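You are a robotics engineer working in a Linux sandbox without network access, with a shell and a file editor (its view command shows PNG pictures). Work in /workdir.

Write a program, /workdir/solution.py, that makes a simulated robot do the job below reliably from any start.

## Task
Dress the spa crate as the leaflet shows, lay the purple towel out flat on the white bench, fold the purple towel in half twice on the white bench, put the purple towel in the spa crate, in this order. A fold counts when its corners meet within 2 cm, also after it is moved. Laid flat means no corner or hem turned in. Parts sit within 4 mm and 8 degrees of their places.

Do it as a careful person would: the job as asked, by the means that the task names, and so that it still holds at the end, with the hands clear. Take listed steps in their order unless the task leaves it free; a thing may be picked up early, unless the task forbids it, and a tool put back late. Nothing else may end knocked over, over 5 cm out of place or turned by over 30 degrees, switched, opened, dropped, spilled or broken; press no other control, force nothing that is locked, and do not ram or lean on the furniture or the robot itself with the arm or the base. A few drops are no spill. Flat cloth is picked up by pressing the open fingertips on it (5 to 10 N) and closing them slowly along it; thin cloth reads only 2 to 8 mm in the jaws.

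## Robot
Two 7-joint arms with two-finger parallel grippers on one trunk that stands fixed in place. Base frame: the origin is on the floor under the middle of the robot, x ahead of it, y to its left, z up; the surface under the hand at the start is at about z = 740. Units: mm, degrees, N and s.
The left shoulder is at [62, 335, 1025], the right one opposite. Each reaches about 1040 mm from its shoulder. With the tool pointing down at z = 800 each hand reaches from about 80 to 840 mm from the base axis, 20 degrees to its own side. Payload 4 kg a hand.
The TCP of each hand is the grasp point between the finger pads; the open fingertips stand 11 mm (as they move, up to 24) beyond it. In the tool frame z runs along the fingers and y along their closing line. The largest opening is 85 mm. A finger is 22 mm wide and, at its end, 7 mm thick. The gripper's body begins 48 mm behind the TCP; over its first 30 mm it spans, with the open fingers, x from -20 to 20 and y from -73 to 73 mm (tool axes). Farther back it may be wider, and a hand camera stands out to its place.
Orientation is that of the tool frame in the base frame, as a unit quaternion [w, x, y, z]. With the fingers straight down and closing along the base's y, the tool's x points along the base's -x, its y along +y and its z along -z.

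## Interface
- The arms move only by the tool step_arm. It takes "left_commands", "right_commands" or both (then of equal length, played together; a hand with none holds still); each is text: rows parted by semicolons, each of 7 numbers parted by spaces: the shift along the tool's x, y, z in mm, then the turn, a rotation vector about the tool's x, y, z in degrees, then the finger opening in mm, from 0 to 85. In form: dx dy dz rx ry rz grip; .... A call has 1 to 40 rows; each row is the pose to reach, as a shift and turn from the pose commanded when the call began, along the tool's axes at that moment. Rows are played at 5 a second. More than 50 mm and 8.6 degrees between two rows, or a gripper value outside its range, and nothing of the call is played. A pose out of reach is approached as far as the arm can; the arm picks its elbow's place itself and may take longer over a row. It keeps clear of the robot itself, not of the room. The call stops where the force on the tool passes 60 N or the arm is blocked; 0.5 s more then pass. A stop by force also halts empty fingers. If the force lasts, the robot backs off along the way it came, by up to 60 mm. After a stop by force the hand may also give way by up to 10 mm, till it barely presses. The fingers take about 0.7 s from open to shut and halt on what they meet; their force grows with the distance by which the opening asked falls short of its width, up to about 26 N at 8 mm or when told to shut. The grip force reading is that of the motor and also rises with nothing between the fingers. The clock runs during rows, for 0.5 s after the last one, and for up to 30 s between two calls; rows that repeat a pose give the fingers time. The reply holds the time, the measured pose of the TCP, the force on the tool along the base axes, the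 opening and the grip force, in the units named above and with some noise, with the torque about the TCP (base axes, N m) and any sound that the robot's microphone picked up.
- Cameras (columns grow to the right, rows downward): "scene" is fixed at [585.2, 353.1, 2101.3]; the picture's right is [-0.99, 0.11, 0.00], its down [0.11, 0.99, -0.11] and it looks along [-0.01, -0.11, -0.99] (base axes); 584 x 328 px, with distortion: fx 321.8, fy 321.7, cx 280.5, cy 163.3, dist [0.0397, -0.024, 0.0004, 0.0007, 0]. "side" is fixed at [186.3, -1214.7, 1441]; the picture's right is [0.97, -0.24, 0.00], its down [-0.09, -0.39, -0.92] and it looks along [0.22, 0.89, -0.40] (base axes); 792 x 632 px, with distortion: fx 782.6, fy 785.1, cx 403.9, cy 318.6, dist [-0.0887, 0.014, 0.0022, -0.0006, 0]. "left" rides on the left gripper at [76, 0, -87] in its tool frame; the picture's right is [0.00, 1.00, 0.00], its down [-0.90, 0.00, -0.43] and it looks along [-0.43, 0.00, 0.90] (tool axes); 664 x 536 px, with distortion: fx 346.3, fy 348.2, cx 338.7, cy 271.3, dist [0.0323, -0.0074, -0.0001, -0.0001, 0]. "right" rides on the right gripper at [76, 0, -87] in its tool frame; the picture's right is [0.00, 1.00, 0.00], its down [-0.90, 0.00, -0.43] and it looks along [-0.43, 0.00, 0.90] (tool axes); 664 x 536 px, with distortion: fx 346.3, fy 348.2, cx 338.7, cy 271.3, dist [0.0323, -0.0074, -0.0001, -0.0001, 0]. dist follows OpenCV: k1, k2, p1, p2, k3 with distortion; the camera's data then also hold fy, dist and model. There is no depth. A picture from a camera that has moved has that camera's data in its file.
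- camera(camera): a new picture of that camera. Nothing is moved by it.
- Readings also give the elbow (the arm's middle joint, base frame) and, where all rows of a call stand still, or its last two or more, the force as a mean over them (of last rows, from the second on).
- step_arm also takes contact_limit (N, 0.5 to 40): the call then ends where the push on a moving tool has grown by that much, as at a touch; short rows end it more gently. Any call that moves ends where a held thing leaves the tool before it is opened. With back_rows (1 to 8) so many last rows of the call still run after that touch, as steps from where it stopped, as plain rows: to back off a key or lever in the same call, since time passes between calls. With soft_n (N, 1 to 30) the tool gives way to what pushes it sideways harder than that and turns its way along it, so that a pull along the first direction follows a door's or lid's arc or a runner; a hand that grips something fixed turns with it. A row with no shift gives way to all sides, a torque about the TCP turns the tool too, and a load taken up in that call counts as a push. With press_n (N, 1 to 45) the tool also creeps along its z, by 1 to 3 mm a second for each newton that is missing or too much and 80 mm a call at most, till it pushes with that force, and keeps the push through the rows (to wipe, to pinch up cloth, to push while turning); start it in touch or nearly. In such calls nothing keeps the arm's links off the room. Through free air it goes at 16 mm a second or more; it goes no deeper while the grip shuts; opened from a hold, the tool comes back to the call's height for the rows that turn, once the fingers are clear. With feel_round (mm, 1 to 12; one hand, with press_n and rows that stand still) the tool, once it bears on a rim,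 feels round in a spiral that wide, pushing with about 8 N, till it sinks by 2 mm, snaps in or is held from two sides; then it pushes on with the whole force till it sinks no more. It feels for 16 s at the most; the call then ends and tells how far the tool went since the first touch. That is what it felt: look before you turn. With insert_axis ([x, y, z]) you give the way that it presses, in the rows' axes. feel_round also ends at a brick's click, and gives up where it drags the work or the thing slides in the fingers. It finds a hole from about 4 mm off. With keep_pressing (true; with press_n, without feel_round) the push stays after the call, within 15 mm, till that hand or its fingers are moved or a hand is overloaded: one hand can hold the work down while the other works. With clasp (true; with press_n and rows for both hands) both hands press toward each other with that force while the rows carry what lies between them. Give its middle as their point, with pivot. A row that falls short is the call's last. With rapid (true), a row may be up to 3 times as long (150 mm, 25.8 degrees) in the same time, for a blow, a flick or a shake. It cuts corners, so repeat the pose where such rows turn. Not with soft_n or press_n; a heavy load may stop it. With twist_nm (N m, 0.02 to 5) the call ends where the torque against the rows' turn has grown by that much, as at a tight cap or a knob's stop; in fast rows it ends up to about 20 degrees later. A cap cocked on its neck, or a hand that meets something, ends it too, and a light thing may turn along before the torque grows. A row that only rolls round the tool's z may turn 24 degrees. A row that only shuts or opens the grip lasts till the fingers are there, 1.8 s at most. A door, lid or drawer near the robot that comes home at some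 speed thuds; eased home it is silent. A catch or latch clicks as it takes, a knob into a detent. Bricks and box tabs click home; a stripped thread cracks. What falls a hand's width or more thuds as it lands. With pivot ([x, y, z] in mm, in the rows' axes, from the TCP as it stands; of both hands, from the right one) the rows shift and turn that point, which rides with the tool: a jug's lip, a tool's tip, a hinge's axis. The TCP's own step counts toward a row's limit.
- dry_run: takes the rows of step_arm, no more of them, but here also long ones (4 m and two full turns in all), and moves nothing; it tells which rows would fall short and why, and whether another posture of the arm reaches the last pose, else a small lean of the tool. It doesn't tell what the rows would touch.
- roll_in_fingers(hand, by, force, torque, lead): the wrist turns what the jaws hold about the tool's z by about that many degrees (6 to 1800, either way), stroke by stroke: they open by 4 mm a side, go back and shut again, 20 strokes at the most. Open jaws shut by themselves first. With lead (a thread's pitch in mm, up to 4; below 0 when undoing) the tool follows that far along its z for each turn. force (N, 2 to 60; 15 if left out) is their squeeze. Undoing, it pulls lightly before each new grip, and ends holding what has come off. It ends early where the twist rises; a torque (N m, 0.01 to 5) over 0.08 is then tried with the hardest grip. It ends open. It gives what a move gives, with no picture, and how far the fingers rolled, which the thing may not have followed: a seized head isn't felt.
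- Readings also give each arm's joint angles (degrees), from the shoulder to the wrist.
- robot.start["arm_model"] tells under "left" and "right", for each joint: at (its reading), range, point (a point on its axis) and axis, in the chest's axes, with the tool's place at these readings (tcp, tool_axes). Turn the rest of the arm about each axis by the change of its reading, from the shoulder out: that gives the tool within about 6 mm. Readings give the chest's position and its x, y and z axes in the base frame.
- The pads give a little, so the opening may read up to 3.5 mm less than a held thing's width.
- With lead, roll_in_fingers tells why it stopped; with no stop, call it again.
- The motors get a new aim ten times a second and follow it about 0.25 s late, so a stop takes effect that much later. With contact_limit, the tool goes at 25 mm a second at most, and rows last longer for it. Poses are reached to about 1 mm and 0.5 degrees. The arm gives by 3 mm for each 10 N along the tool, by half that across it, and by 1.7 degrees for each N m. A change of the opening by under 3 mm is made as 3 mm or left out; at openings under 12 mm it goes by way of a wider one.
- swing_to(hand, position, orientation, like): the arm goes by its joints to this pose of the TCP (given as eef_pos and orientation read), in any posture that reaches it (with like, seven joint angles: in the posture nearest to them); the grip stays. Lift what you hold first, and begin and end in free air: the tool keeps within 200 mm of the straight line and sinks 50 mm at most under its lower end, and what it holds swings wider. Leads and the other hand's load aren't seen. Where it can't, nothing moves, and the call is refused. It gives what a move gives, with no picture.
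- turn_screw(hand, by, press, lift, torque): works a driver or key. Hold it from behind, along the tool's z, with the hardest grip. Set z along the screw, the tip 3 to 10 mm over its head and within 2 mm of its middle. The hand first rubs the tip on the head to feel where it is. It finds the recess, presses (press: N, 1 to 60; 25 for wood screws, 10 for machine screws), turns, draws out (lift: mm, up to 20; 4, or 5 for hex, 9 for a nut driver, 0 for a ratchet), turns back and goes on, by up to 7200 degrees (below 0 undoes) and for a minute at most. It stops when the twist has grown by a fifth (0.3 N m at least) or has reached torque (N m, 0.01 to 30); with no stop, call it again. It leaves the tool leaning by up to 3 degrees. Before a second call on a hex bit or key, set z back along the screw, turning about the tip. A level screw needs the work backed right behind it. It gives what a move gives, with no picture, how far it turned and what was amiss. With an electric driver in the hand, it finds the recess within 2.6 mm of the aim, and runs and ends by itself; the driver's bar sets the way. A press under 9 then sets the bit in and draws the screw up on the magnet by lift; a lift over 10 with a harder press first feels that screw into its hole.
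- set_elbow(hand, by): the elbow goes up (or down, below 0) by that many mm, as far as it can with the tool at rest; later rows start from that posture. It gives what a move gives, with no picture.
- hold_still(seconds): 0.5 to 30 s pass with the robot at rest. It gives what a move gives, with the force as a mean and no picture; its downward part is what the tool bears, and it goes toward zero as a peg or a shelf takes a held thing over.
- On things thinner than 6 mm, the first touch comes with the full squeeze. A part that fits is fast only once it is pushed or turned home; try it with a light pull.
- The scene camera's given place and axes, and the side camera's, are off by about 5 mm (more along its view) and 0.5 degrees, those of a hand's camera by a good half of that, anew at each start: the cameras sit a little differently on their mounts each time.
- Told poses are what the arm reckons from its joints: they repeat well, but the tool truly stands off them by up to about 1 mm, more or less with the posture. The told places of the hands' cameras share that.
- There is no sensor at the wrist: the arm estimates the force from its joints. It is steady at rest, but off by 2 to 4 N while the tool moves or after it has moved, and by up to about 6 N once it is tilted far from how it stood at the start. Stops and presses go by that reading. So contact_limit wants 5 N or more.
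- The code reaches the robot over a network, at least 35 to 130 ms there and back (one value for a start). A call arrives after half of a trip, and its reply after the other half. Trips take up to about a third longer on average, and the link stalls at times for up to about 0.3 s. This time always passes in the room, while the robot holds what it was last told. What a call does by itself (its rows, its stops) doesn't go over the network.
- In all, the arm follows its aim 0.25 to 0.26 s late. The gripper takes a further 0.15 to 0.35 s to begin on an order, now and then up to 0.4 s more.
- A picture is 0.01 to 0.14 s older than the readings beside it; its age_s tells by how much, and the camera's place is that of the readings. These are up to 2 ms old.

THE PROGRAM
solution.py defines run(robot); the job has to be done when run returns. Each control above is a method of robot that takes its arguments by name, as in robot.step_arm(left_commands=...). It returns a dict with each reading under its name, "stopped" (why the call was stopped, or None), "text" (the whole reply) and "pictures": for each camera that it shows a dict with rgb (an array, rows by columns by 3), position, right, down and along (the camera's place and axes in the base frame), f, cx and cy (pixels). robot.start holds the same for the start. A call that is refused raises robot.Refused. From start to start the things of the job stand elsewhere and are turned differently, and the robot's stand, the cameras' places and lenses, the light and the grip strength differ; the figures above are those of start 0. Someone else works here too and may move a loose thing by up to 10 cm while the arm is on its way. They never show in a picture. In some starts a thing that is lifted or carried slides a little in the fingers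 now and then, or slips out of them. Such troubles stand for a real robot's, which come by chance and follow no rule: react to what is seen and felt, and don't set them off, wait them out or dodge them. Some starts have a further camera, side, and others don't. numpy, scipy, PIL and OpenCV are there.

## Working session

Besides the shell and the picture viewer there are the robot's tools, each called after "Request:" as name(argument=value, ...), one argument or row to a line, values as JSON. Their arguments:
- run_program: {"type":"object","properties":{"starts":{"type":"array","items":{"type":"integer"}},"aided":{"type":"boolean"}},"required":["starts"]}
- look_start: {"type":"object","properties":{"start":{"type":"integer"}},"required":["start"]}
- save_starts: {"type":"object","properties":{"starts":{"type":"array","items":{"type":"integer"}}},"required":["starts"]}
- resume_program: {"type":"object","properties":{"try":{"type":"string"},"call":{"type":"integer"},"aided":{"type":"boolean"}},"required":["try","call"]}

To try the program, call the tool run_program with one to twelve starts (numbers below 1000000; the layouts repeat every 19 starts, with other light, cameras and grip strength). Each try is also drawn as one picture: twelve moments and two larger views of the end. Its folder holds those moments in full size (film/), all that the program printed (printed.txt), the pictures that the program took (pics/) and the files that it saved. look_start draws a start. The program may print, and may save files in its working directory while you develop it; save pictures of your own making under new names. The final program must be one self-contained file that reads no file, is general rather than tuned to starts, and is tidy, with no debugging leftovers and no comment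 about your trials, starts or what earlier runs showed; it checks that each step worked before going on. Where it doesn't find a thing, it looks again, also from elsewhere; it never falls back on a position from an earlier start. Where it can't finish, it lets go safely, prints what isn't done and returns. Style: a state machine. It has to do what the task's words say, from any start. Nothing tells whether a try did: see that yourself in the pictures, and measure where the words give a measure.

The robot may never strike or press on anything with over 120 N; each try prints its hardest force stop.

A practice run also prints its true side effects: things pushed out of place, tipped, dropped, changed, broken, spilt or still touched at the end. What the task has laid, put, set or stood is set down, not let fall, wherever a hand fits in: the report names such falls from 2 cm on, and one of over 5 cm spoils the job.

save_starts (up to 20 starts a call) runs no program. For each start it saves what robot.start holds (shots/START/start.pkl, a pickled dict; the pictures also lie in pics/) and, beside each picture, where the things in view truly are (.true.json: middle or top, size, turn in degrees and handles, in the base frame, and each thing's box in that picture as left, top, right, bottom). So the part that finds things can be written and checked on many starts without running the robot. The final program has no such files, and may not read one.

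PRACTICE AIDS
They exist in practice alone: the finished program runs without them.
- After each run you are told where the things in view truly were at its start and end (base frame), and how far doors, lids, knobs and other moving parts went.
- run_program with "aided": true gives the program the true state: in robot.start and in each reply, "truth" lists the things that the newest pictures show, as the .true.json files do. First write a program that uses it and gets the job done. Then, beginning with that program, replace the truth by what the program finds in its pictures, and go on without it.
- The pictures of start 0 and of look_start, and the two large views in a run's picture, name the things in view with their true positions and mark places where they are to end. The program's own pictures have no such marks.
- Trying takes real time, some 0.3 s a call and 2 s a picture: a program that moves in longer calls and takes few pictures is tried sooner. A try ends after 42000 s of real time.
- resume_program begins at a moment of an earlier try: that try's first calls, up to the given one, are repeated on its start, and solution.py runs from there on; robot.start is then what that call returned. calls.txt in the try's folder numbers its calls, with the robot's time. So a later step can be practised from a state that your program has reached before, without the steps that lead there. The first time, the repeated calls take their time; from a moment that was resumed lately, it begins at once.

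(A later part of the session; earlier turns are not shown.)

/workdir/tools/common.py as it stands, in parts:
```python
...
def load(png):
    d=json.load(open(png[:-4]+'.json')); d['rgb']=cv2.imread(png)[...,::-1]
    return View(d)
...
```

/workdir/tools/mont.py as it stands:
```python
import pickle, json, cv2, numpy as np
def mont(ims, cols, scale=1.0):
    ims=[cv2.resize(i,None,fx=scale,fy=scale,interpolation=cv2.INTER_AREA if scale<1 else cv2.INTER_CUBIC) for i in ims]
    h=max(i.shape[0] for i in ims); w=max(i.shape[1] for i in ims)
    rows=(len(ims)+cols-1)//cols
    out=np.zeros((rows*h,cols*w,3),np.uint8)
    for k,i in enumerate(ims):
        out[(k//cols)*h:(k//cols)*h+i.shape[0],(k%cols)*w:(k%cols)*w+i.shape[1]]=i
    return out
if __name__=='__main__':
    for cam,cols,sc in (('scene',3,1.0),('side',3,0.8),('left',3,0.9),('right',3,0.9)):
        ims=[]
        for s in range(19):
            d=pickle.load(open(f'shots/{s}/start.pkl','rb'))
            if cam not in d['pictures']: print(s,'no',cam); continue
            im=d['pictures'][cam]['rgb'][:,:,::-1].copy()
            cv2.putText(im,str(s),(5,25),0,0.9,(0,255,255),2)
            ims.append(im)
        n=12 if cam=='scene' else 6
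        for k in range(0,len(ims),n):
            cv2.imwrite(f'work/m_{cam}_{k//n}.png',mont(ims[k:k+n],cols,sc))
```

View /workdir/work/a.png

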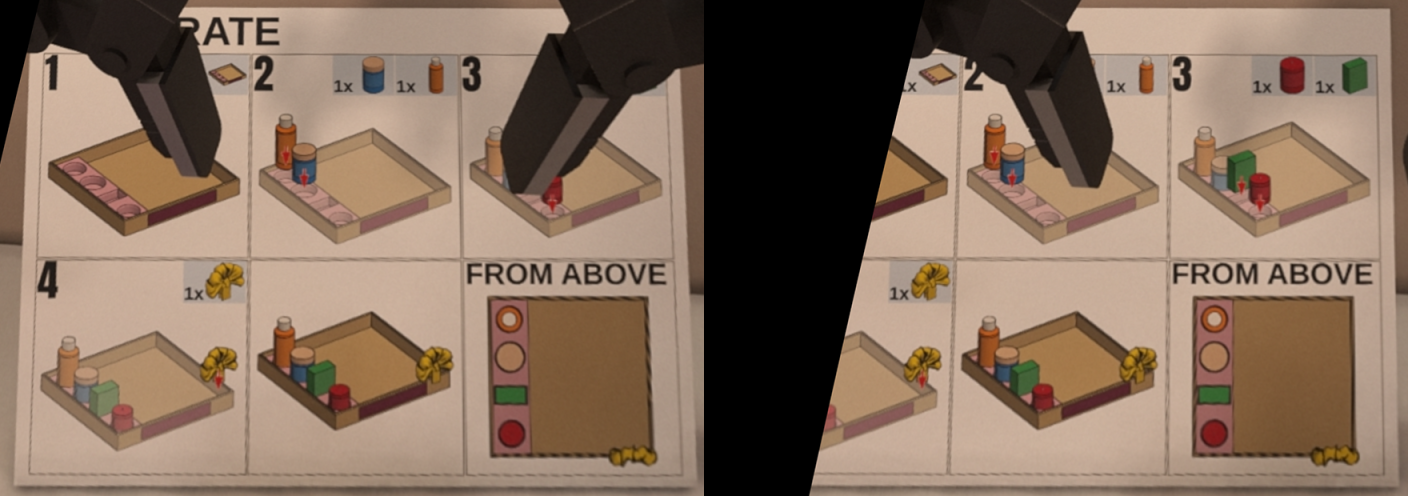

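```bash
cd /workdir; ls; wc -l src/*.py tools/*.py; cat src/a_base.py
```

```text
exp.py
lib0.py
pics
runs
shots
solution.py
src
start0
tools
work
  194 src/a_base.py
  112 src/b_rig.py
   44 src/c_see.py
   44 src/x_cl.py
   30 src/x_dbg.py
    4 src/x_ids.py
   14 tools/common.py
   21 tools/mont.py
    7 tools/ov.py
   16 tools/pm.py
   30 tools/t_col.py
    9 tools/t_ik.py
  525 total
import cv2
import numpy as np
from scipy import ndimage
from scipy.optimize import least_squares
from scipy.spatial.transform import Rotation

HANDS = ("left", "right")
UP = np.array([0.0, 0.0, 1.0])
BENCH_Z = 740.0


# ---------------------------------------------------------------- geometry

def unit(v):
    v = np.asarray(v, float)
    return v / np.maximum(np.linalg.norm(v, axis=-1, keepdims=True), 1e-9)


def norm(v):
    return np.linalg.norm(v, axis=-1)


def turn(axis, degrees):
    return Rotation.from_rotvec(unit(axis) * np.radians(degrees)).as_matrix()


def rotvec(matrix):
    return np.degrees(Rotation.from_matrix(matrix).as_rotvec())


def from_rotvec(degrees):
    return Rotation.from_rotvec(np.radians(degrees)).as_matrix()


def heading(degrees):
    a = np.radians(degrees)
    return np.stack([np.cos(a), np.sin(a), np.zeros_like(a)], -1)


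def bearing(v):
    v = np.asarray(v, float)
    return np.degrees(np.arctan2(v[..., 1], v[..., 0]))


def wrap(degrees, period=360.0):
    return (degrees + period / 2) % period - period / 2


def at(xy, z):
    return np.array([xy[0], xy[1], z], float)


class Pose:
    """A place p and axes R; both may carry leading batch dimensions."""

    def __init__(self, p, R=np.eye(3)):
        self.p = np.asarray(p, float)
        self.R = np.asarray(R, float)

    def __matmul__(self, other):
        return Pose(self.p + (self.R @ other.p[..., None])[..., 0], self.R @ other.R)

    def __getitem__(self, index):
        return Pose(self.p[index], self.R[index])

    def inv(self):
        back = np.swapaxes(self.R, -1, -2)
        return Pose(-(back @ self.p[..., None])[..., 0], back)

    def apply(self, points):
        points = np.asarray(points, float)
        if self.p.ndim == 1:
            return points @ self.R.T + self.p
        return points @ np.swapaxes(self.R, -1, -2) + self.p[..., None, :]

    def moved(self, shift):
        return Pose(self.p + shift, self.R)

    def backed(self, mm):
        return Pose(self.p - mm * self.R[..., 2], self.R)

    def at_height(self, z):
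        return Pose(at(self.p, z), self.R)

    @staticmethod
    def stack(poses):
        return Pose([x.p for x in poses], [x.R for x in poses])


def tool_axes(side, lean=0.0):
    """Fingers down, the camera on the side `side` (degrees), the fingertips swung that way by `lean`."""
    side, lean = np.broadcast_arrays(np.asarray(side, float), np.radians(lean))
    out, c, s = heading(side), np.cos(lean)[..., None], np.sin(lean)[..., None]
    x, z = c * out + s * UP, s * out - c * UP
    return np.stack([x, np.cross(z, x), z], -1)


def between(a, b, share):
    return Pose(a.p + (b.p - a.p) * share, a.R @ from_rotvec(rotvec(a.R.T @ b.R) * share))


# ---------------------------------------------------------------- the arms

class Arm:
    """Shoulder, elbow and wrist of one arm, for telling which poses it reaches with ease."""

    def __init__(self, model, chest):
        point, axis = np.array(model["point"]), np.array(model["axis"])
        self.shoulder = at(point[0], point[1][2]) + chest
        self.upper = norm(point[3] - point[1])
        self.lower = norm(point[5] - point[3])
        self.hand = norm(np.array(model["tcp"]) - point[5])
        self.low, self.high = np.array(model["range"]).T
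        links = [UP, point[3] - point[1], point[5] - point[3], np.array(model["tcp"]) - point[5]]
        self.sign = np.ones(7)
        self.sign[::2] = [np.sign(a @ link) for a, link in zip(axis[::2], links)]

    def solve(self, pose, swivel=0.0):
        """Joint readings, the spare reach in mm, the elbow and the wrist."""
        wrist = pose.p - self.hand * pose.R[..., 2]
        span = wrist - self.shoulder
        length = norm(span)
        spare = self.upper + self.lower - length
        length = np.clip(length, 150.0, self.upper + self.lower - 0.5)[..., None]
        along = unit(span)
        side = unit(np.cross(UP, along))
        rise = np.cross(along, side)
        s = np.radians(swivel)
        foot = (self.upper ** 2 - self.lower ** 2 + length ** 2) / (2 * length)
        bulge = np.cos(s) * rise + np.sin(s) * side
        upper = foot * along + np.sqrt(self.upper ** 2 - foot ** 2) * bulge
        hinge = np.cross(bulge, along)
        u, f, z = unit(upper), unit(length * along - upper), pose.R[..., 2]

        def angle(a, b, about):
            return np.degrees(np.arctan2((np.cross(a, b) * about).sum(-1), (a * b).sum(-1)))

        lift = unit(np.cross(UP, u) + 1e-3 * side)
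        lift = lift * np.sign((lift * side).sum(-1, keepdims=True) + 1e-9)
        bend = unit(np.cross(f, z) + 1e-6 * hinge)
        q = np.stack([bearing(np.cross(lift, UP)), angle(UP, u, lift), angle(lift, hinge, u), angle(u, f, hinge),
                      angle(hinge, bend, f), angle(f, z, bend), angle(bend, -pose.R[..., 1], z)], -1)
        return q * self.sign, spare, self.shoulder + upper, wrist

    def ease(self, pose):
        """How far (in degrees) the pose keeps the joints from their ends; negative where out of reach."""
        q, spare, _, _ = self.solve(pose)
        room = np.minimum(q - self.low, self.high - q) - [0, 0, 0, 3, 15, 3, 15]
        return np.minimum(room.min(-1), (spare - 12) / 2)


def quaternion(R):
    x, y, z, w = Rotation.from_matrix(R).as_quat()
    return [float(w), float(x), float(y), float(z)]


# ---------------------------------------------------------------- pictures

class View:
    """One picture with its camera."""

    def __init__(self, picture, correction=Pose(np.zeros(3))):
        self.rgb = np.ascontiguousarray(picture["rgb"], np.uint8)
        axes = np.array([picture["right"], picture["down"], picture["along"]], float).T
        self.told = Pose(picture["position"], Rotation.from_matrix(axes).as_matrix())
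        self.pose = self.told @ correction
        self.focal = np.array([picture["f"], picture.get("fy", picture["f"])], float)
        self.centre = np.array([picture["cx"], picture["cy"]], float)
        self.dist = np.array(picture.get("dist", np.zeros(5)), float)
        self.size = np.array(self.rgb.shape[1::-1])

    def distort(self, xy):
        k1, k2, p1, p2, k3 = self.dist
        x, y = xy[..., 0], xy[..., 1]
        r2 = np.minimum(x * x + y * y, 3.0)
        gain = 1 + r2 * (k1 + r2 * (k2 + r2 * k3))
        return np.stack([x * gain + 2 * p1 * x * y + p2 * (r2 + 2 * x * x),
                         y * gain + p1 * (r2 + 2 * y * y) + 2 * p2 * x * y], -1)

    def project(self, points, pose=None):
        pose = pose or self.pose
        local = (np.asarray(points, float) - pose.p) @ pose.R
        return self.distort(local[..., :2] / np.maximum(local[..., 2:], 1e-3)) * self.focal + self.centre

    def rays(self, pixels):
        seen = (np.asarray(pixels, float) - self.centre) / self.focal
        xy = seen.copy()
        for _ in range(6):
            xy += seen - self.distort(xy)
        return unit(np.concatenate([xy, np.ones_like(xy[..., :1])], -1) @ self.pose.R.T)

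    def on_plane(self, pixels, z):
        rays = self.rays(pixels)
        return self.pose.p + rays * ((z - self.pose.p[2]) / np.minimum(rays[..., 2], -1e-3))[..., None]
```

```bash
cd /workdir; cat src/b_rig.py src/c_see.py
```

```text
# ---------------------------------------------------------------- moving

class Rig:
    """The robot's controls in terms of poses in the base frame."""

    def __init__(self, robot):
        self.robot = robot
        self.reading = dict(robot.start)
        chest = np.array(robot.start["chest position"], float)
        self.arms = {hand: Arm(robot.start["arm_model"][hand], chest) for hand in HANDS}
        self.grip = {hand: min(85.0, self.opening(hand)) for hand in HANDS}
        self.mount = {hand: Pose(np.zeros(3)) for hand in HANDS}
        self.fell_short = False

    def pose(self, hand):
        w, x, y, z = self.reading[hand + "_orientation"]
        return Pose(self.reading[hand + "_eef_pos"], Rotation.from_quat([x, y, z, w]).as_matrix())

    def opening(self, hand):
        return self.reading[hand + "_opening"]

    def force(self, hand):
        return np.array(self.reading[hand + "_force"], float)

    def joints(self, hand):
        return np.array(self.reading[hand + "_joint angles"], float)

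    def swivel(self, hand):
        angles = np.arange(-120.0, 121.0, 3.0)
        elbows = [self.arms[hand].solve(self.pose(hand), angle)[2] for angle in angles]
        return angles[np.argmin(norm(np.array(elbows) - self.reading[hand + "_elbow"]))]

    def look(self, camera):
        picture = self.robot.camera(camera=camera)["pictures"][camera]
        return View(picture, self.mount.get(camera, Pose(np.zeros(3))))

    def note(self, reply):
        self.reading.update(reply)
        return reply["stopped"]

    def play(self, rows, **options):
        """Plays {hand: [(pose, opening), ...]}; gives the reason of a stop, or None."""
        count = max(len(track) for track in rows.values())
        origin = {hand: self.pose(hand) for hand in rows}
        for first in range(0, count, 40):
            commands = {}
            for hand, track in rows.items():
                track = (track + track[-1:] * count)[first:min(count, first + 40)]
                back = origin[hand].inv()
                steps = [(back @ pose, grip) for pose, grip in track]
                commands[hand + "_commands"] = "; ".join(
                    " ".join("%.2f" % v for v in (*step.p, *rotvec(step.R), grip)) for step, grip in steps)
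                origin[hand], self.grip[hand] = track[-1]
            stopped = self.note(self.robot.step_arm(**commands, **options))
            self.fell_short = "out of reach" in self.reading["text"]
            if stopped or self.fell_short:
                return stopped or "out of reach"
        return None

    def track(self, hand, poses, grip=None, step=45.0, swing=8.0, start=None):
        """Rows that lead through the poses, each of at most `step` mm and `swing` degrees."""
        grip = self.grip[hand] if grip is None else grip
        rows, last = [], start or self.pose(hand)
        for pose in poses:
            count = int(np.ceil(max(norm(pose.p - last.p) / step, norm(rotvec(last.R.T @ pose.R)) / swing, 1e-6)))
            rows += [(between(last, pose, k / count), grip) for k in range(1, count + 1)]
            last = pose
        return rows

    def move(self, hand, *poses, grip=None, step=45.0, swing=8.0, rest=0, **options):
        rows = self.track(hand, poses, grip, step, swing)
        return self.play({hand: rows + rows[-1:] * rest}, **options)

    def shift(self, hand, by, **options):
        return self.move(hand, self.pose(hand).moved(by), **options)

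    def set_grip(self, hand, grip, rows=1, **options):
        """Takes the fingers to an opening, evenly over so many rows."""
        here = self.pose(hand)
        widths = np.linspace(min(85.0, self.opening(hand)), grip, rows + 1)[1:]
        return self.play({hand: [(here, max(0.0, width)) for width in widths]}, **options)

    def sweep(self, hand, start, goal, roll_at, step=45.0, swing=8.0):
        """Poses from start to goal that roll the way round which keeps the last joint inside its range."""
        axis = np.cross(start.R[:, 2], goal.R[:, 2])
        lean = unit(axis) * np.degrees(np.arctan2(norm(axis), start.R[:, 2] @ goal.R[:, 2]))
        roll = rotvec((from_rotvec(lean) @ start.R).T @ goal.R)[2]
        options = []
        for whole in (roll, roll - 360 * np.sign(roll)):
            count = int(np.ceil(max(norm(goal.p - start.p) / step, np.hypot(norm(lean), whole) / swing, 1e-6)))
            share = np.linspace(0, 1, count + 1)[:, None]
            path = Pose(start.p + share * (goal.p - start.p),
                        from_rotvec(share * lean) @ start.R @ from_rotvec(share * whole * UP))
            last = np.unwrap(self.arms[hand].solve(path)[0][:, 6], period=360)
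            last += 360 * np.round((roll_at - last[0]) / 360)
            options.append((max(np.abs(last[len(last) // 2:]).max(), 165), count, [path[k] for k in range(1, count + 1)]))
        return min(options, key=lambda option: option[:2])[2]

    def route(self, hand, goal, height, grip=None, step=45.0, swing=8.0):
        """Rows up to a height, across and down to the goal."""
        here = self.pose(hand)
        start = here.at_height(max(here.p[2], height))
        end = goal.at_height(max(goal.p[2], height))
        poses = [start] * int(start.p[2] > here.p[2] + 1)
        poses += self.sweep(hand, start, end, self.joints(hand)[6], step, swing)
        poses += [goal] * int(end.p[2] > goal.p[2] + 1)
        return self.track(hand, poses, grip, step + 0.1, swing + 0.1)

    def travel(self, hand, goal, height, grip=None, **options):
        return self.play({hand: self.route(hand, goal, height, grip, **options)})


# ---------------------------------------------------------------- colours and maps

def tip_reach(opening):
    """How far the fingertips stand beyond the TCP."""
    return 24.2 - 57.15 + np.sqrt(57.15 ** 2 - (opening / 2 - 5.5) ** 2)


def box_corners(low, high):
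    return np.array([[x, y, z] for x in (low[0], high[0]) for y in (low[1], high[1]) for z in (low[2], high[2])], float)


def tints(rgb):
    """Redness and blueness (log ratios to green) against the white bench."""
    level = np.log(cv2.GaussianBlur(rgb.astype(np.float32), (0, 0), 0.7) + 4)
    red, blue = level[..., 0] - level[..., 1], level[..., 2] - level[..., 1]
    pale = (np.hypot(red - 0.17, blue + 0.16) < 0.11) & (rgb[..., 1] > 110)
    white = (np.median(red[pale]), np.median(blue[pale])) if pale.mean() > 0.05 else (0.17, -0.16)
    return red - white[0], blue - white[1]


def purple(view):
    red, blue = tints(view.rgb)
    return (blue > 0.27) & (red > 0) & (red < blue) & (view.rgb.max(-1) > 14)


class Grid:
    """A top view of part of the bench: rows run along x, columns along y."""

    def __init__(self, low, high, cell):
        self.low, self.cell = np.array(low, float), cell
        axes = [np.arange(a, b, cell) for a, b in zip(low, high)]
        self.xy = np.stack(np.meshgrid(*axes, indexing="ij"), -1)

    def draw(self, view, image, z):
        pixels = view.project(np.dstack([self.xy, np.full(self.xy.shape[:2], z)])).astype(np.float32)
        return cv2.remap(image, pixels[..., 0], pixels[..., 1], cv2.INTER_LINEAR)

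    def index(self, xy):
        return (np.asarray(xy)[..., :2] - self.low) / self.cell

    def place(self, index):
        return self.low + np.asarray(index) * self.cell
```

```bash
cd /workdir; cat src/x_dbg.py src/x_ids.py src/x_cl.py tools/common.py tools/pm.py; cat exp.py
```

```text
import time as _time
_LOG = open('log.txt', 'a')
def log(*a, **k):
    print(*a, file=_LOG, flush=True)
T0 = _time.time()
def truth_of(rig, name, key='centre'):
    for t in rig.truth:
        if t['name'] == name and key in t:
            return t
class DRig(Rig):
    def __init__(self, robot):
        super().__init__(robot)
        self.truth = robot.start.get('truth', [])
        self.n = 0
    def note(self, reply):
        if 'truth' in reply: self.truth = reply['truth']
        return super().note(reply)
    def look(self, camera):
        r = self.robot.camera(camera=camera)
        if 'truth' in r: self.truth = r['truth']
        return View(r['pictures'][camera], self.mount.get(camera, Pose(np.zeros(3))))
    def say(self, tag, hand):
        r = self.reading
        extra = [l for l in r['text'].split('\n') if not any(l.startswith(k) for k in ('time', 'left_', 'right_', 'chest', 'left joints', 'right joints'))]
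        log('%s t=%.1f real=%.0f' % (tag, r['time'], _time.time() - T0), hand, r[hand + '_eef_pos'], 'F', r[hand + '_force'], 'open', r[hand + '_opening'], r[hand + '_gripper_force'], 'q', self.joints(hand).round().tolist(), 'sw', self.swivel(hand), *[e[:90] for e in extra], flush=True)
    def towel(self, tag=''):
        t = truth_of(self, 'purple towel')
        if t: log('   towel', tag, {k: v for k, v in t.items() if k not in ('name', 'corners')}, flush=True)
LAYOUTS = {0: [465.0, 143.0], 1: [498.0, 94.0], 2: [526.0, 110.0], 3: [651.0, 79.0], 4: [501.0, 67.0], 5: [538.0, 99.0], 6: [567.0, 72.0], 7: [532.0, 115.0], 8: [499.0, 97.0], 9: [583.0, 104.0], 10: [634.0, 65.0], 11: [596.0, 105.0], 12: [474.0, 116.0], 13: [438.0, 106.0], 14: [576.0, 109.0], 15: [540.0, 124.0], 16: [514.0, 129.0], 17: [592.0, 72.0], 18: [646.0, 136.0]}
def layout_of(rig):
    c = truth_of(rig, "spa crate")["centre"][:2]
    return min(LAYOUTS, key=lambda s: norm(np.array(LAYOUTS[s]) - c))

L, R = 'left', 'right'
G = Grid((150, 150), (850, 850), 1.0)
def ortho(rig, v, name):
    im = G.draw(v, v.rgb, 743.)[..., ::-1].copy()
    t = truth_of(rig, 'purple towel')
    if t:
        for n, c in enumerate(t['own_corners']):
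            i = G.index(c).astype(int)
            cv2.circle(im, (int(i[1]), int(i[0])), 3, (0, 255, 0), 1); cv2.putText(im, '%d z%d' % (n, c[2] - 740), (int(i[1]) + 4, int(i[0])), 0, 0.5, (0, 255, 0), 1)
    cv2.imwrite('o_%s.png' % name, im[::1, ::1])
    return G.draw(v, purple(v).astype(np.float32), 743.) > 0.5
def bisector(mask, c):
    near = mask & (norm(G.xy - c[:2]) < 35)
    return unit(at(G.xy[near].mean(0) - c[:2], 0)) if near.sum() > 20 else np.array([1., 0, 0])
def canon(rig, hand, pose):
    q = rig.arms[hand].solve(pose)[0]
    rig.note(rig.robot.swing_to(hand=hand, position=pose.p.tolist(), orientation=quaternion(pose.R), like=q.tolist()))
def pinch_pose(rig, hand, p, closing, w):
    """tool with y along closing, least lean"""
    best = None
    for side in (bearing(closing) + 90, bearing(closing) - 90):
        for lean in range(-15, 51, 5):
            Rm = tool_axes(side, lean)
            P = Pose(at(p, 740 + 11 * abs(np.sin(np.radians(lean)))) - tip_reach(w) * Rm[:, 2], Rm)
            e = min(rig.arms[hand].ease(P), rig.arms[hand].ease(P.moved([0, 0, 100])))
            sc = min(e, 12) * 10 - abs(lean) - 0.02 * abs(rig.arms[hand].solve(P)[0][6])
            if best is None or sc > best[0]: best = (sc, P, side, lean, e)
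    log('pinch pose', hand, p.round(), best[2:])
    return best[1]
def pinch(rig, plan, depth):
    """plan: hand -> (pose with the tips on the bench, opening)"""
    rig.play({h: rig.route(h, P.moved([0, 0, 25]), 880, grip=w) for h, (P, w) in plan.items()})
    rig.play({h: rig.track(h, [P.moved([0, 0, 8]), P.moved([0, 0, 3 - depth])], step=6) + [(P.moved([0, 0, 3 - depth]), w)] for h, (P, w) in plan.items()})
    for h in plan: rig.say('pressed', h)
    rows = {}
    for h, (P, w) in plan.items():
        here = rig.pose(h)
        rows[h] = [(here.moved(-(tip_reach(g) - tip_reach(w)) * P.R[:, 2] + [0, 0, 0.05 * k]), g) for k, g in enumerate(np.linspace(w, 0, 7)[1:])]
        rows[h] += rows[h][-1:]
    rig.play(rows)
    for h in plan: rig.say('shut', h)
VIEW = Pose([440, 500, 1150], tool_axes(20, 15))
PARK = Pose([330, -60, 1050], tool_axes(45, 10))
import pickle, json, glob, sys, os, time
sys.path.insert(0,'/workdir/tools')
from mont import mont
for _f in sorted(glob.glob('/workdir/src/[a-w]_*.py')):
    exec(compile(open(_f).read(), _f, 'exec'))
def load(png):
    d=json.load(open(png[:-4]+'.json')); d['rgb']=cv2.imread(png)[...,::-1]
    return View(d)
def truth(s):
    T={}
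    for f in glob.glob(f'/workdir/shots/{s%19}/pics/*.true.json')+glob.glob(f'/workdir/shots/{s%19+19}/pics/*.true.json'):
        for th in json.load(open(f))['things']: T.setdefault(th['name']+('_top' if 'top' in th else ''),th)
    return T
def bgr(v): return v.rgb[...,::-1].copy()
#!/usr/bin/env python3
"""pm.py out cols scale glob..."""
import sys,glob,cv2,os
sys.path.insert(0,'/workdir/tools')
from mont import mont
out,cols,sc=sys.argv[1],int(sys.argv[2]),float(sys.argv[3])
ims=[]
for g in sys.argv[4:]:
    for f in sorted(glob.glob(g)):
        if os.path.basename(f).startswith('000_') and '000' not in g: continue
        im=cv2.imread(f)
        p=f.split('/')
        run=[x for x in p if 'start' in x]
        cv2.putText(im,(run[0].split('start')[1]+' ' if run else '')+os.path.basename(f)[:-4],(5,22),0,0.7,(0,255,255),2)
        ims.append(im)
cv2.imwrite(out,mont(ims,cols,sc)); print(len(ims))
def run(robot):
    rig = DRig(robot)
    n = layout_of(rig)
    var, depth = n % 2, (2.0, 3.5)[(n // 2) % 2]
    log('layout', n, 'var', var, 'depth', depth)
    canon(rig, L, VIEW); rig.say('canon', L)
    canon(rig, R, PARK); rig.say('canon', R)
    m = ortho(rig, rig.look(L), '0'); rig.towel()
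    def spot(hand, c, m):
        d = bisector(m, c)
        if var == 0: return pinch_pose(rig, hand, c + 22 * d, np.cross(UP, d), 30), 30
        return pinch_pose(rig, hand, c + 12 * d, d, 40), 40
    k = np.array(truth_of(rig, 'purple towel')['own_corners'])
    pinch(rig, {L: spot(L, k[2], m)}, depth)
    rig.look(L)
    rig.shift(L, [0, 0, 60], step=20)
    rig.travel(L, Pose([360, 410, 1230], tool_axes(30, 25)), 0, step=35)
    rig.say('hang', L); rig.look('side'); rig.towel('hang')
    end = Pose([630, 640, 775], tool_axes(30, 0))
    rig.move(L, Pose([340, 380, 1185], tool_axes(30, 25)), Pose([500, 520, 900], tool_axes(30, 10)), end, step=35, rest=1)
    rig.say('laid', L)
    rig.set_grip(L, 40)
    rig.travel(L, VIEW, 850, grip=85)
    m = ortho(rig, rig.look(L), '1'); rig.towel('kite')
    k = np.array(truth_of(rig, 'purple towel')['own_corners'])
    d = unit(k[2] - k[0])
    pinch(rig, {L: spot(L, k[2], m), R: spot(R, k[0], m)}, depth)
    PL, PR = rig.pose(L), rig.pose(R)
    rig.play({L: rig.track(L, [PL.moved([0, 0, 50])], step=20), R: rig.track(R, [PR.moved([0, 0, 50])], step=20)})
    a = np.array([300., 330, 1000]); u = heading(55.); w = heading(-35.)
    span = 385
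    rig.play({L: rig.route(L, Pose(a + u * span - w * 40, tool_axes(55, 10)), 0, step=25), R: rig.route(R, Pose(a - w * 40, tool_axes(55, 30)), 0, step=25)})
    rig.say('tri', L); rig.say('tri', R); rig.look('side'); rig.towel('tri')
    for s in range(4):
        rig.play({L: rig.track(L, [rig.pose(L).moved(u * 10)], step=10) * 3})
        rig.say('stretch', L); rig.say('stretch', R)
        if rig.force(R) @ u - rig.force(L) @ u > 10: break
    rig.look(L); rig.look(R); rig.towel('tri')
```

View /workdir/start0/pics/000_side.png

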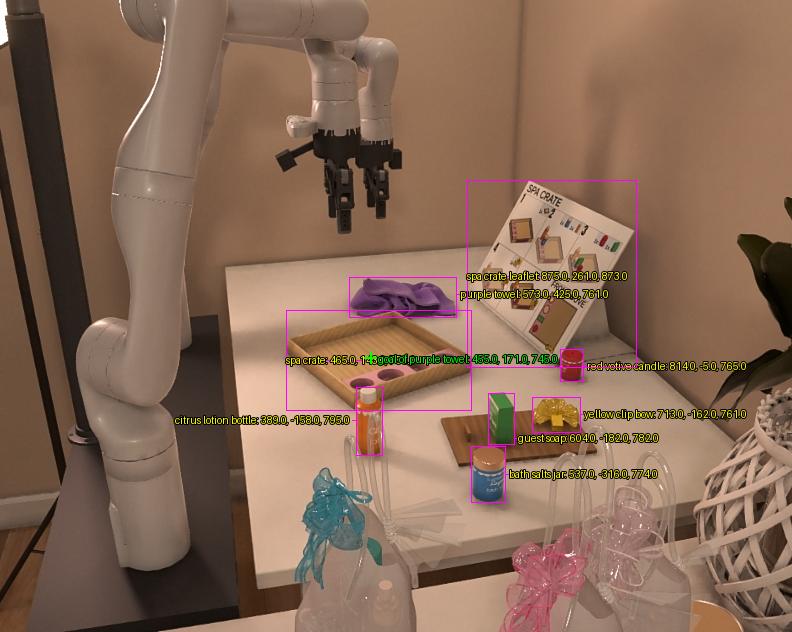

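```bash
cd /workdir; ls runs runs/003_start0 runs/003_start0/pics runs/004_start0/pics work; cat shots/0/pics/000_scene.true.json | python3 -c "
import json,sys
d=json.load(sys.stdin)
for k,v in d.items():
    if k!='things': print(k,v)
for t in d['things']: print(t)
"
```

```text
runs:
002_start3
003_start0
004_start0
004_start1
004_start2
004_start3
005_start0
005_start10
005_start13
005_start15
005_start3
005_start5
005_start6
005_start8

runs/003_start0:
calls.txt
film
film.png
pics
printed.txt
solution.py

runs/003_start0/pics:
000_left.json
000_left.png
000_right.json
000_right.png
000_scene.json
000_scene.png
000_side.json
000_side.png
003_left.json
003_left.png
006_left.json
006_left.png
008_left.json
008_left.png
010_left.json
010_left.png
012_left.json
012_left.png
015_left.json
015_left.png
017_left.json
017_left.png
021_right.json
021_right.png
023_right.json
023_right.png
026_right.json
026_right.png
028_right.json
028_right.png
032_right.json
032_right.png

runs/004_start0/pics:
000_left.json
000_left.png
000_right.json
000_right.png
000_scene.json
000_scene.png
000_side.json
000_side.png
003_left.json
003_left.png
005_left.json
005_left.png
011_left.json
011_left.png
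014_right.json
014_right.png
015_side.json
015_side.png
022_left.json
022_left.png

work:
a.png
b.png
m_left_0.png
m_left_1.png
m_left_2.png
m_left_3.png
m_right_0.png
m_right_1.png
m_right_2.png
m_right_3.png
m_scene_0.png
m_scene_1.png
m_side_0.png
m_side_1.png
m_side_2.png
m_side_3.png
time_s 0.0
{'name': 'spa crate', 'centre': [465.0, 143.0, 758.0], 'size': [270.0, 262.0, 36.0], 'yaw': 110.0, 'tilt': 0, 'foot_top_z': [740.0, 776.0], 'box': [260, 101, 344, 187]}
{'name': 'citrus lotion bottle', 'centre': [389.0, -158.0, 795.0], 'size': [40.0, 40.0, 110.0], 'yaw': -134.0, 'tilt': 0, 'foot_top_z': [740.0, 850.0], 'box': [306, 62, 317, 79]}
{'name': 'bath salts jar', 'centre': [537.0, -316.0, 774.0], 'size': [46.0, 46.0, 68.0], 'yaw': -156.0, 'tilt': 0, 'foot_top_z': [740.0, 808.0], 'box': [267, 31, 278, 49]}
{'name': 'guest soap', 'centre': [604.0, -182.0, 782.0], 'size': [50.0, 26.0, 68.0], 'yaw': -92.0, 'tilt': 0, 'foot_top_z': [748.0, 816.0], 'box': [256, 62, 265, 80]}
{'name': 'red votive candle', 'centre': [814.0, -5.0, 765.0], 'size': [40.0, 40.0, 50.0], 'yaw': 92.0, 'tilt': 0, 'foot_top_z': [740.0, 790.0], 'box': [210, 112, 222, 124]}
{'name': 'yellow clip bow', 'centre': [713.0, -162.0, 761.0], 'size': [79.0, 35.0, 70.0], 'yaw': 162.0, 'tilt': 80, 'foot_top_z': [737.0, 784.0], 'box': [227, 72, 246, 88]}
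{'name': 'purple towel', 'centre': [573.0, 425.0, 761.0], 'corners': [[703.0, 408.0, 743.0], [512.0, 520.0, 755.0], [469.0, 380.0, 745.0], [685.0, 324.0, 746.0]], 'top_z': 805.0, 'own_corners': [[469.0, 380.0, 745.0], [573.0, 347.0, 745.0], [685.0, 324.0, 746.0], [488.0, 408.0, 794.0]], 'lies_open': 0.28, 'box': [251, 192, 306, 235]}
{'name': 'white bench', 'top': [588.0, 190.0, 740.0], 'size': [1180.0, 780.0], 'yaw': -90.0}
{'name': 'spa crate', 'top': [455.0, 171.0, 745.0], 'size': [194.0, 248.0], 'yaw': 110.0}
{'name': 'spa crate leaflet', 'centre': [875.0, 261.0, 873.0], 'size': [420.0, 193.0, 265.0], 'yaw': -84.0, 'tilt': 0, 'foot_top_z': [740.0, 1005.0], 'box': [163, 123, 241, 244]}
```

```bash
cd /workdir; python3 tools/pm.py work/a.png 4 0.6 'runs/003_start0/pics/0*_left.png' 'runs/003_start0/pics/0*_right.png'; cat runs/003_start0/calls.txt | cut -c1-150 | head -40
```

```text
12
1 2.8 s step_arm
2 4.2 s step_arm
3 4.3 s camera
4 6.0 s step_arm
5 6.2 s camera
6 7.4 s step_arm
7 7.5 s camera
8 9.0 s step_arm
9 9.1 s camera
10 10.4 s step_arm
11 10.6 s camera
12 12.8 s step_arm
13 12.9 s camera
14 14.9 s step_arm
15 15.0 s camera
16 17.1 s step_arm
17 19.5 s step_arm
18 19.6 s camera
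19 22.4 s step_arm
20 22.6 s camera
21 26.2 s step_arm
22 26.3 s camera
23 28.6 s step_arm
24 28.7 s camera
25 30.1 s step_arm
26 32.8 s step_arm
27 33.0 s camera
```

View /workdir/work/a.png

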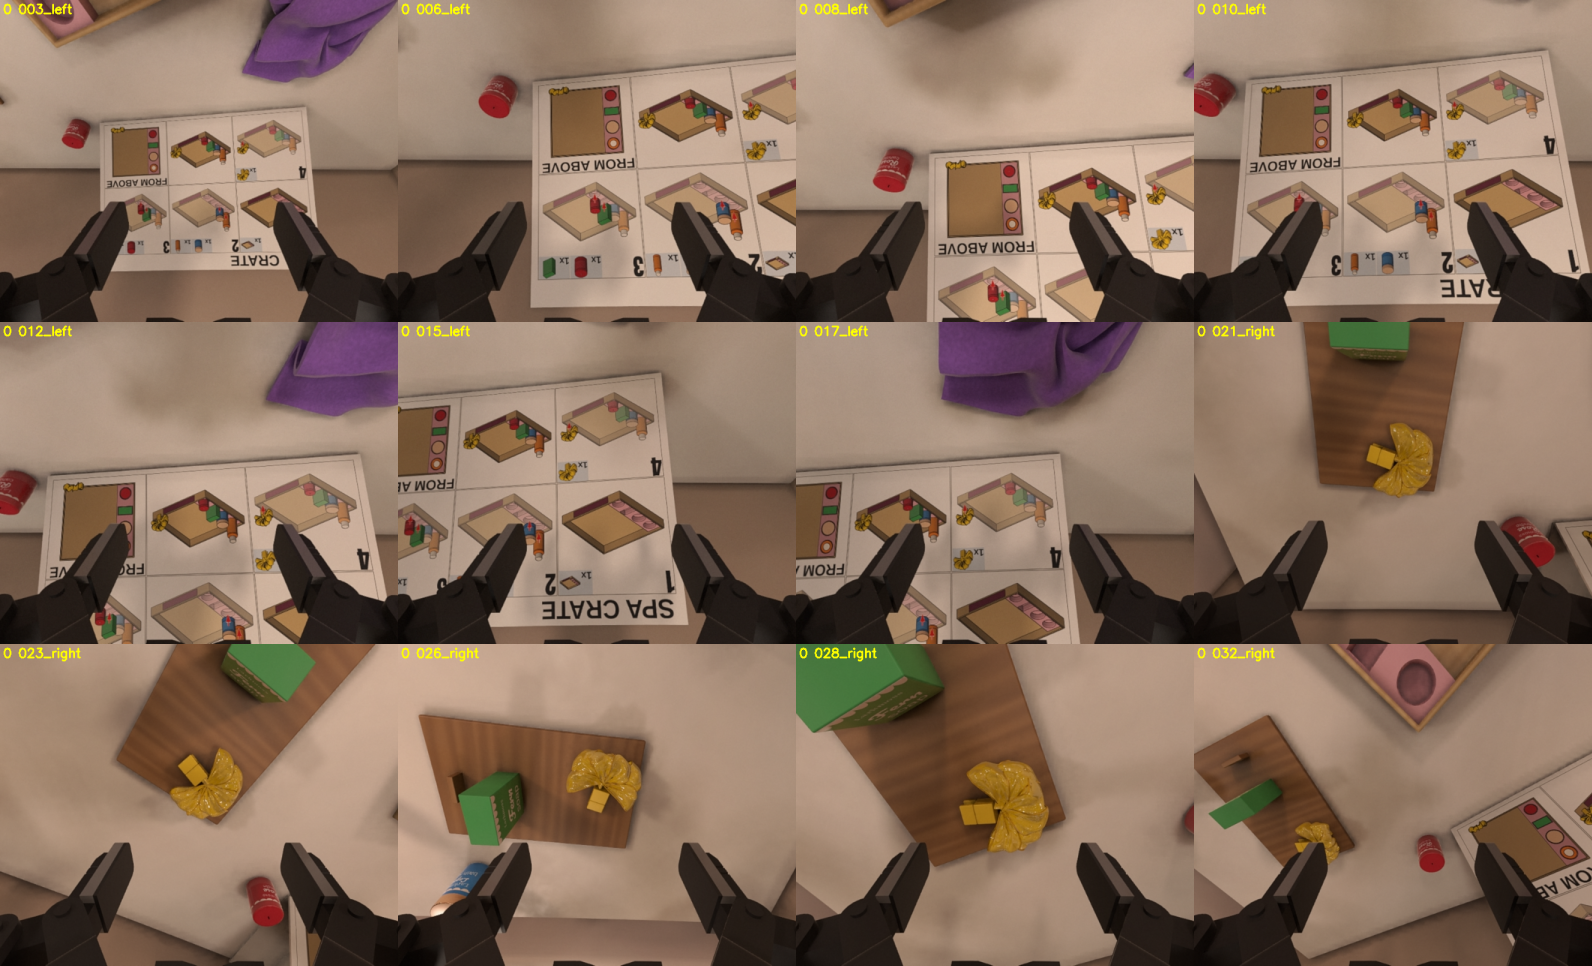

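```bash
cd /workdir; cat > /tmp/z.py <<'E'
exec(open('/workdir/tools/common.py').read())
P='/workdir/runs/003_start0/pics/'
def crop(f,x0,y0,x1,y1,s,flip=False):
    im=cv2.imread(P+f)[y0:y1,x0:x1]
    if flip: im=im[::-1,::-1]
    return cv2.resize(im,None,fx=s,fy=s,interpolation=cv2.INTER_CUBIC)
ims=[crop('028_right.png',255,170,455,370,2.5),crop('026_right.png',260,140,430,310,500/170),crop('023_right.png',260,150,430,320,500/170),crop('021_right.png',260,145,430,315,500/170),
crop('006_left.png',230,120,400,290,500/170,True),crop('006_left.png',390,110,570,290,500/180,True),crop('012_left.png',410,230,610,430,500/200,True),crop('015_left.png',250,100,440,290,500/190,True)]
ims=[cv2.resize(i,(500,500)) for i in ims]
cv2.imwrite('/workdir/work/a.png',mont(ims,4,1.0))
E
python3 /tmp/z.py
```

```text
(no output)
```

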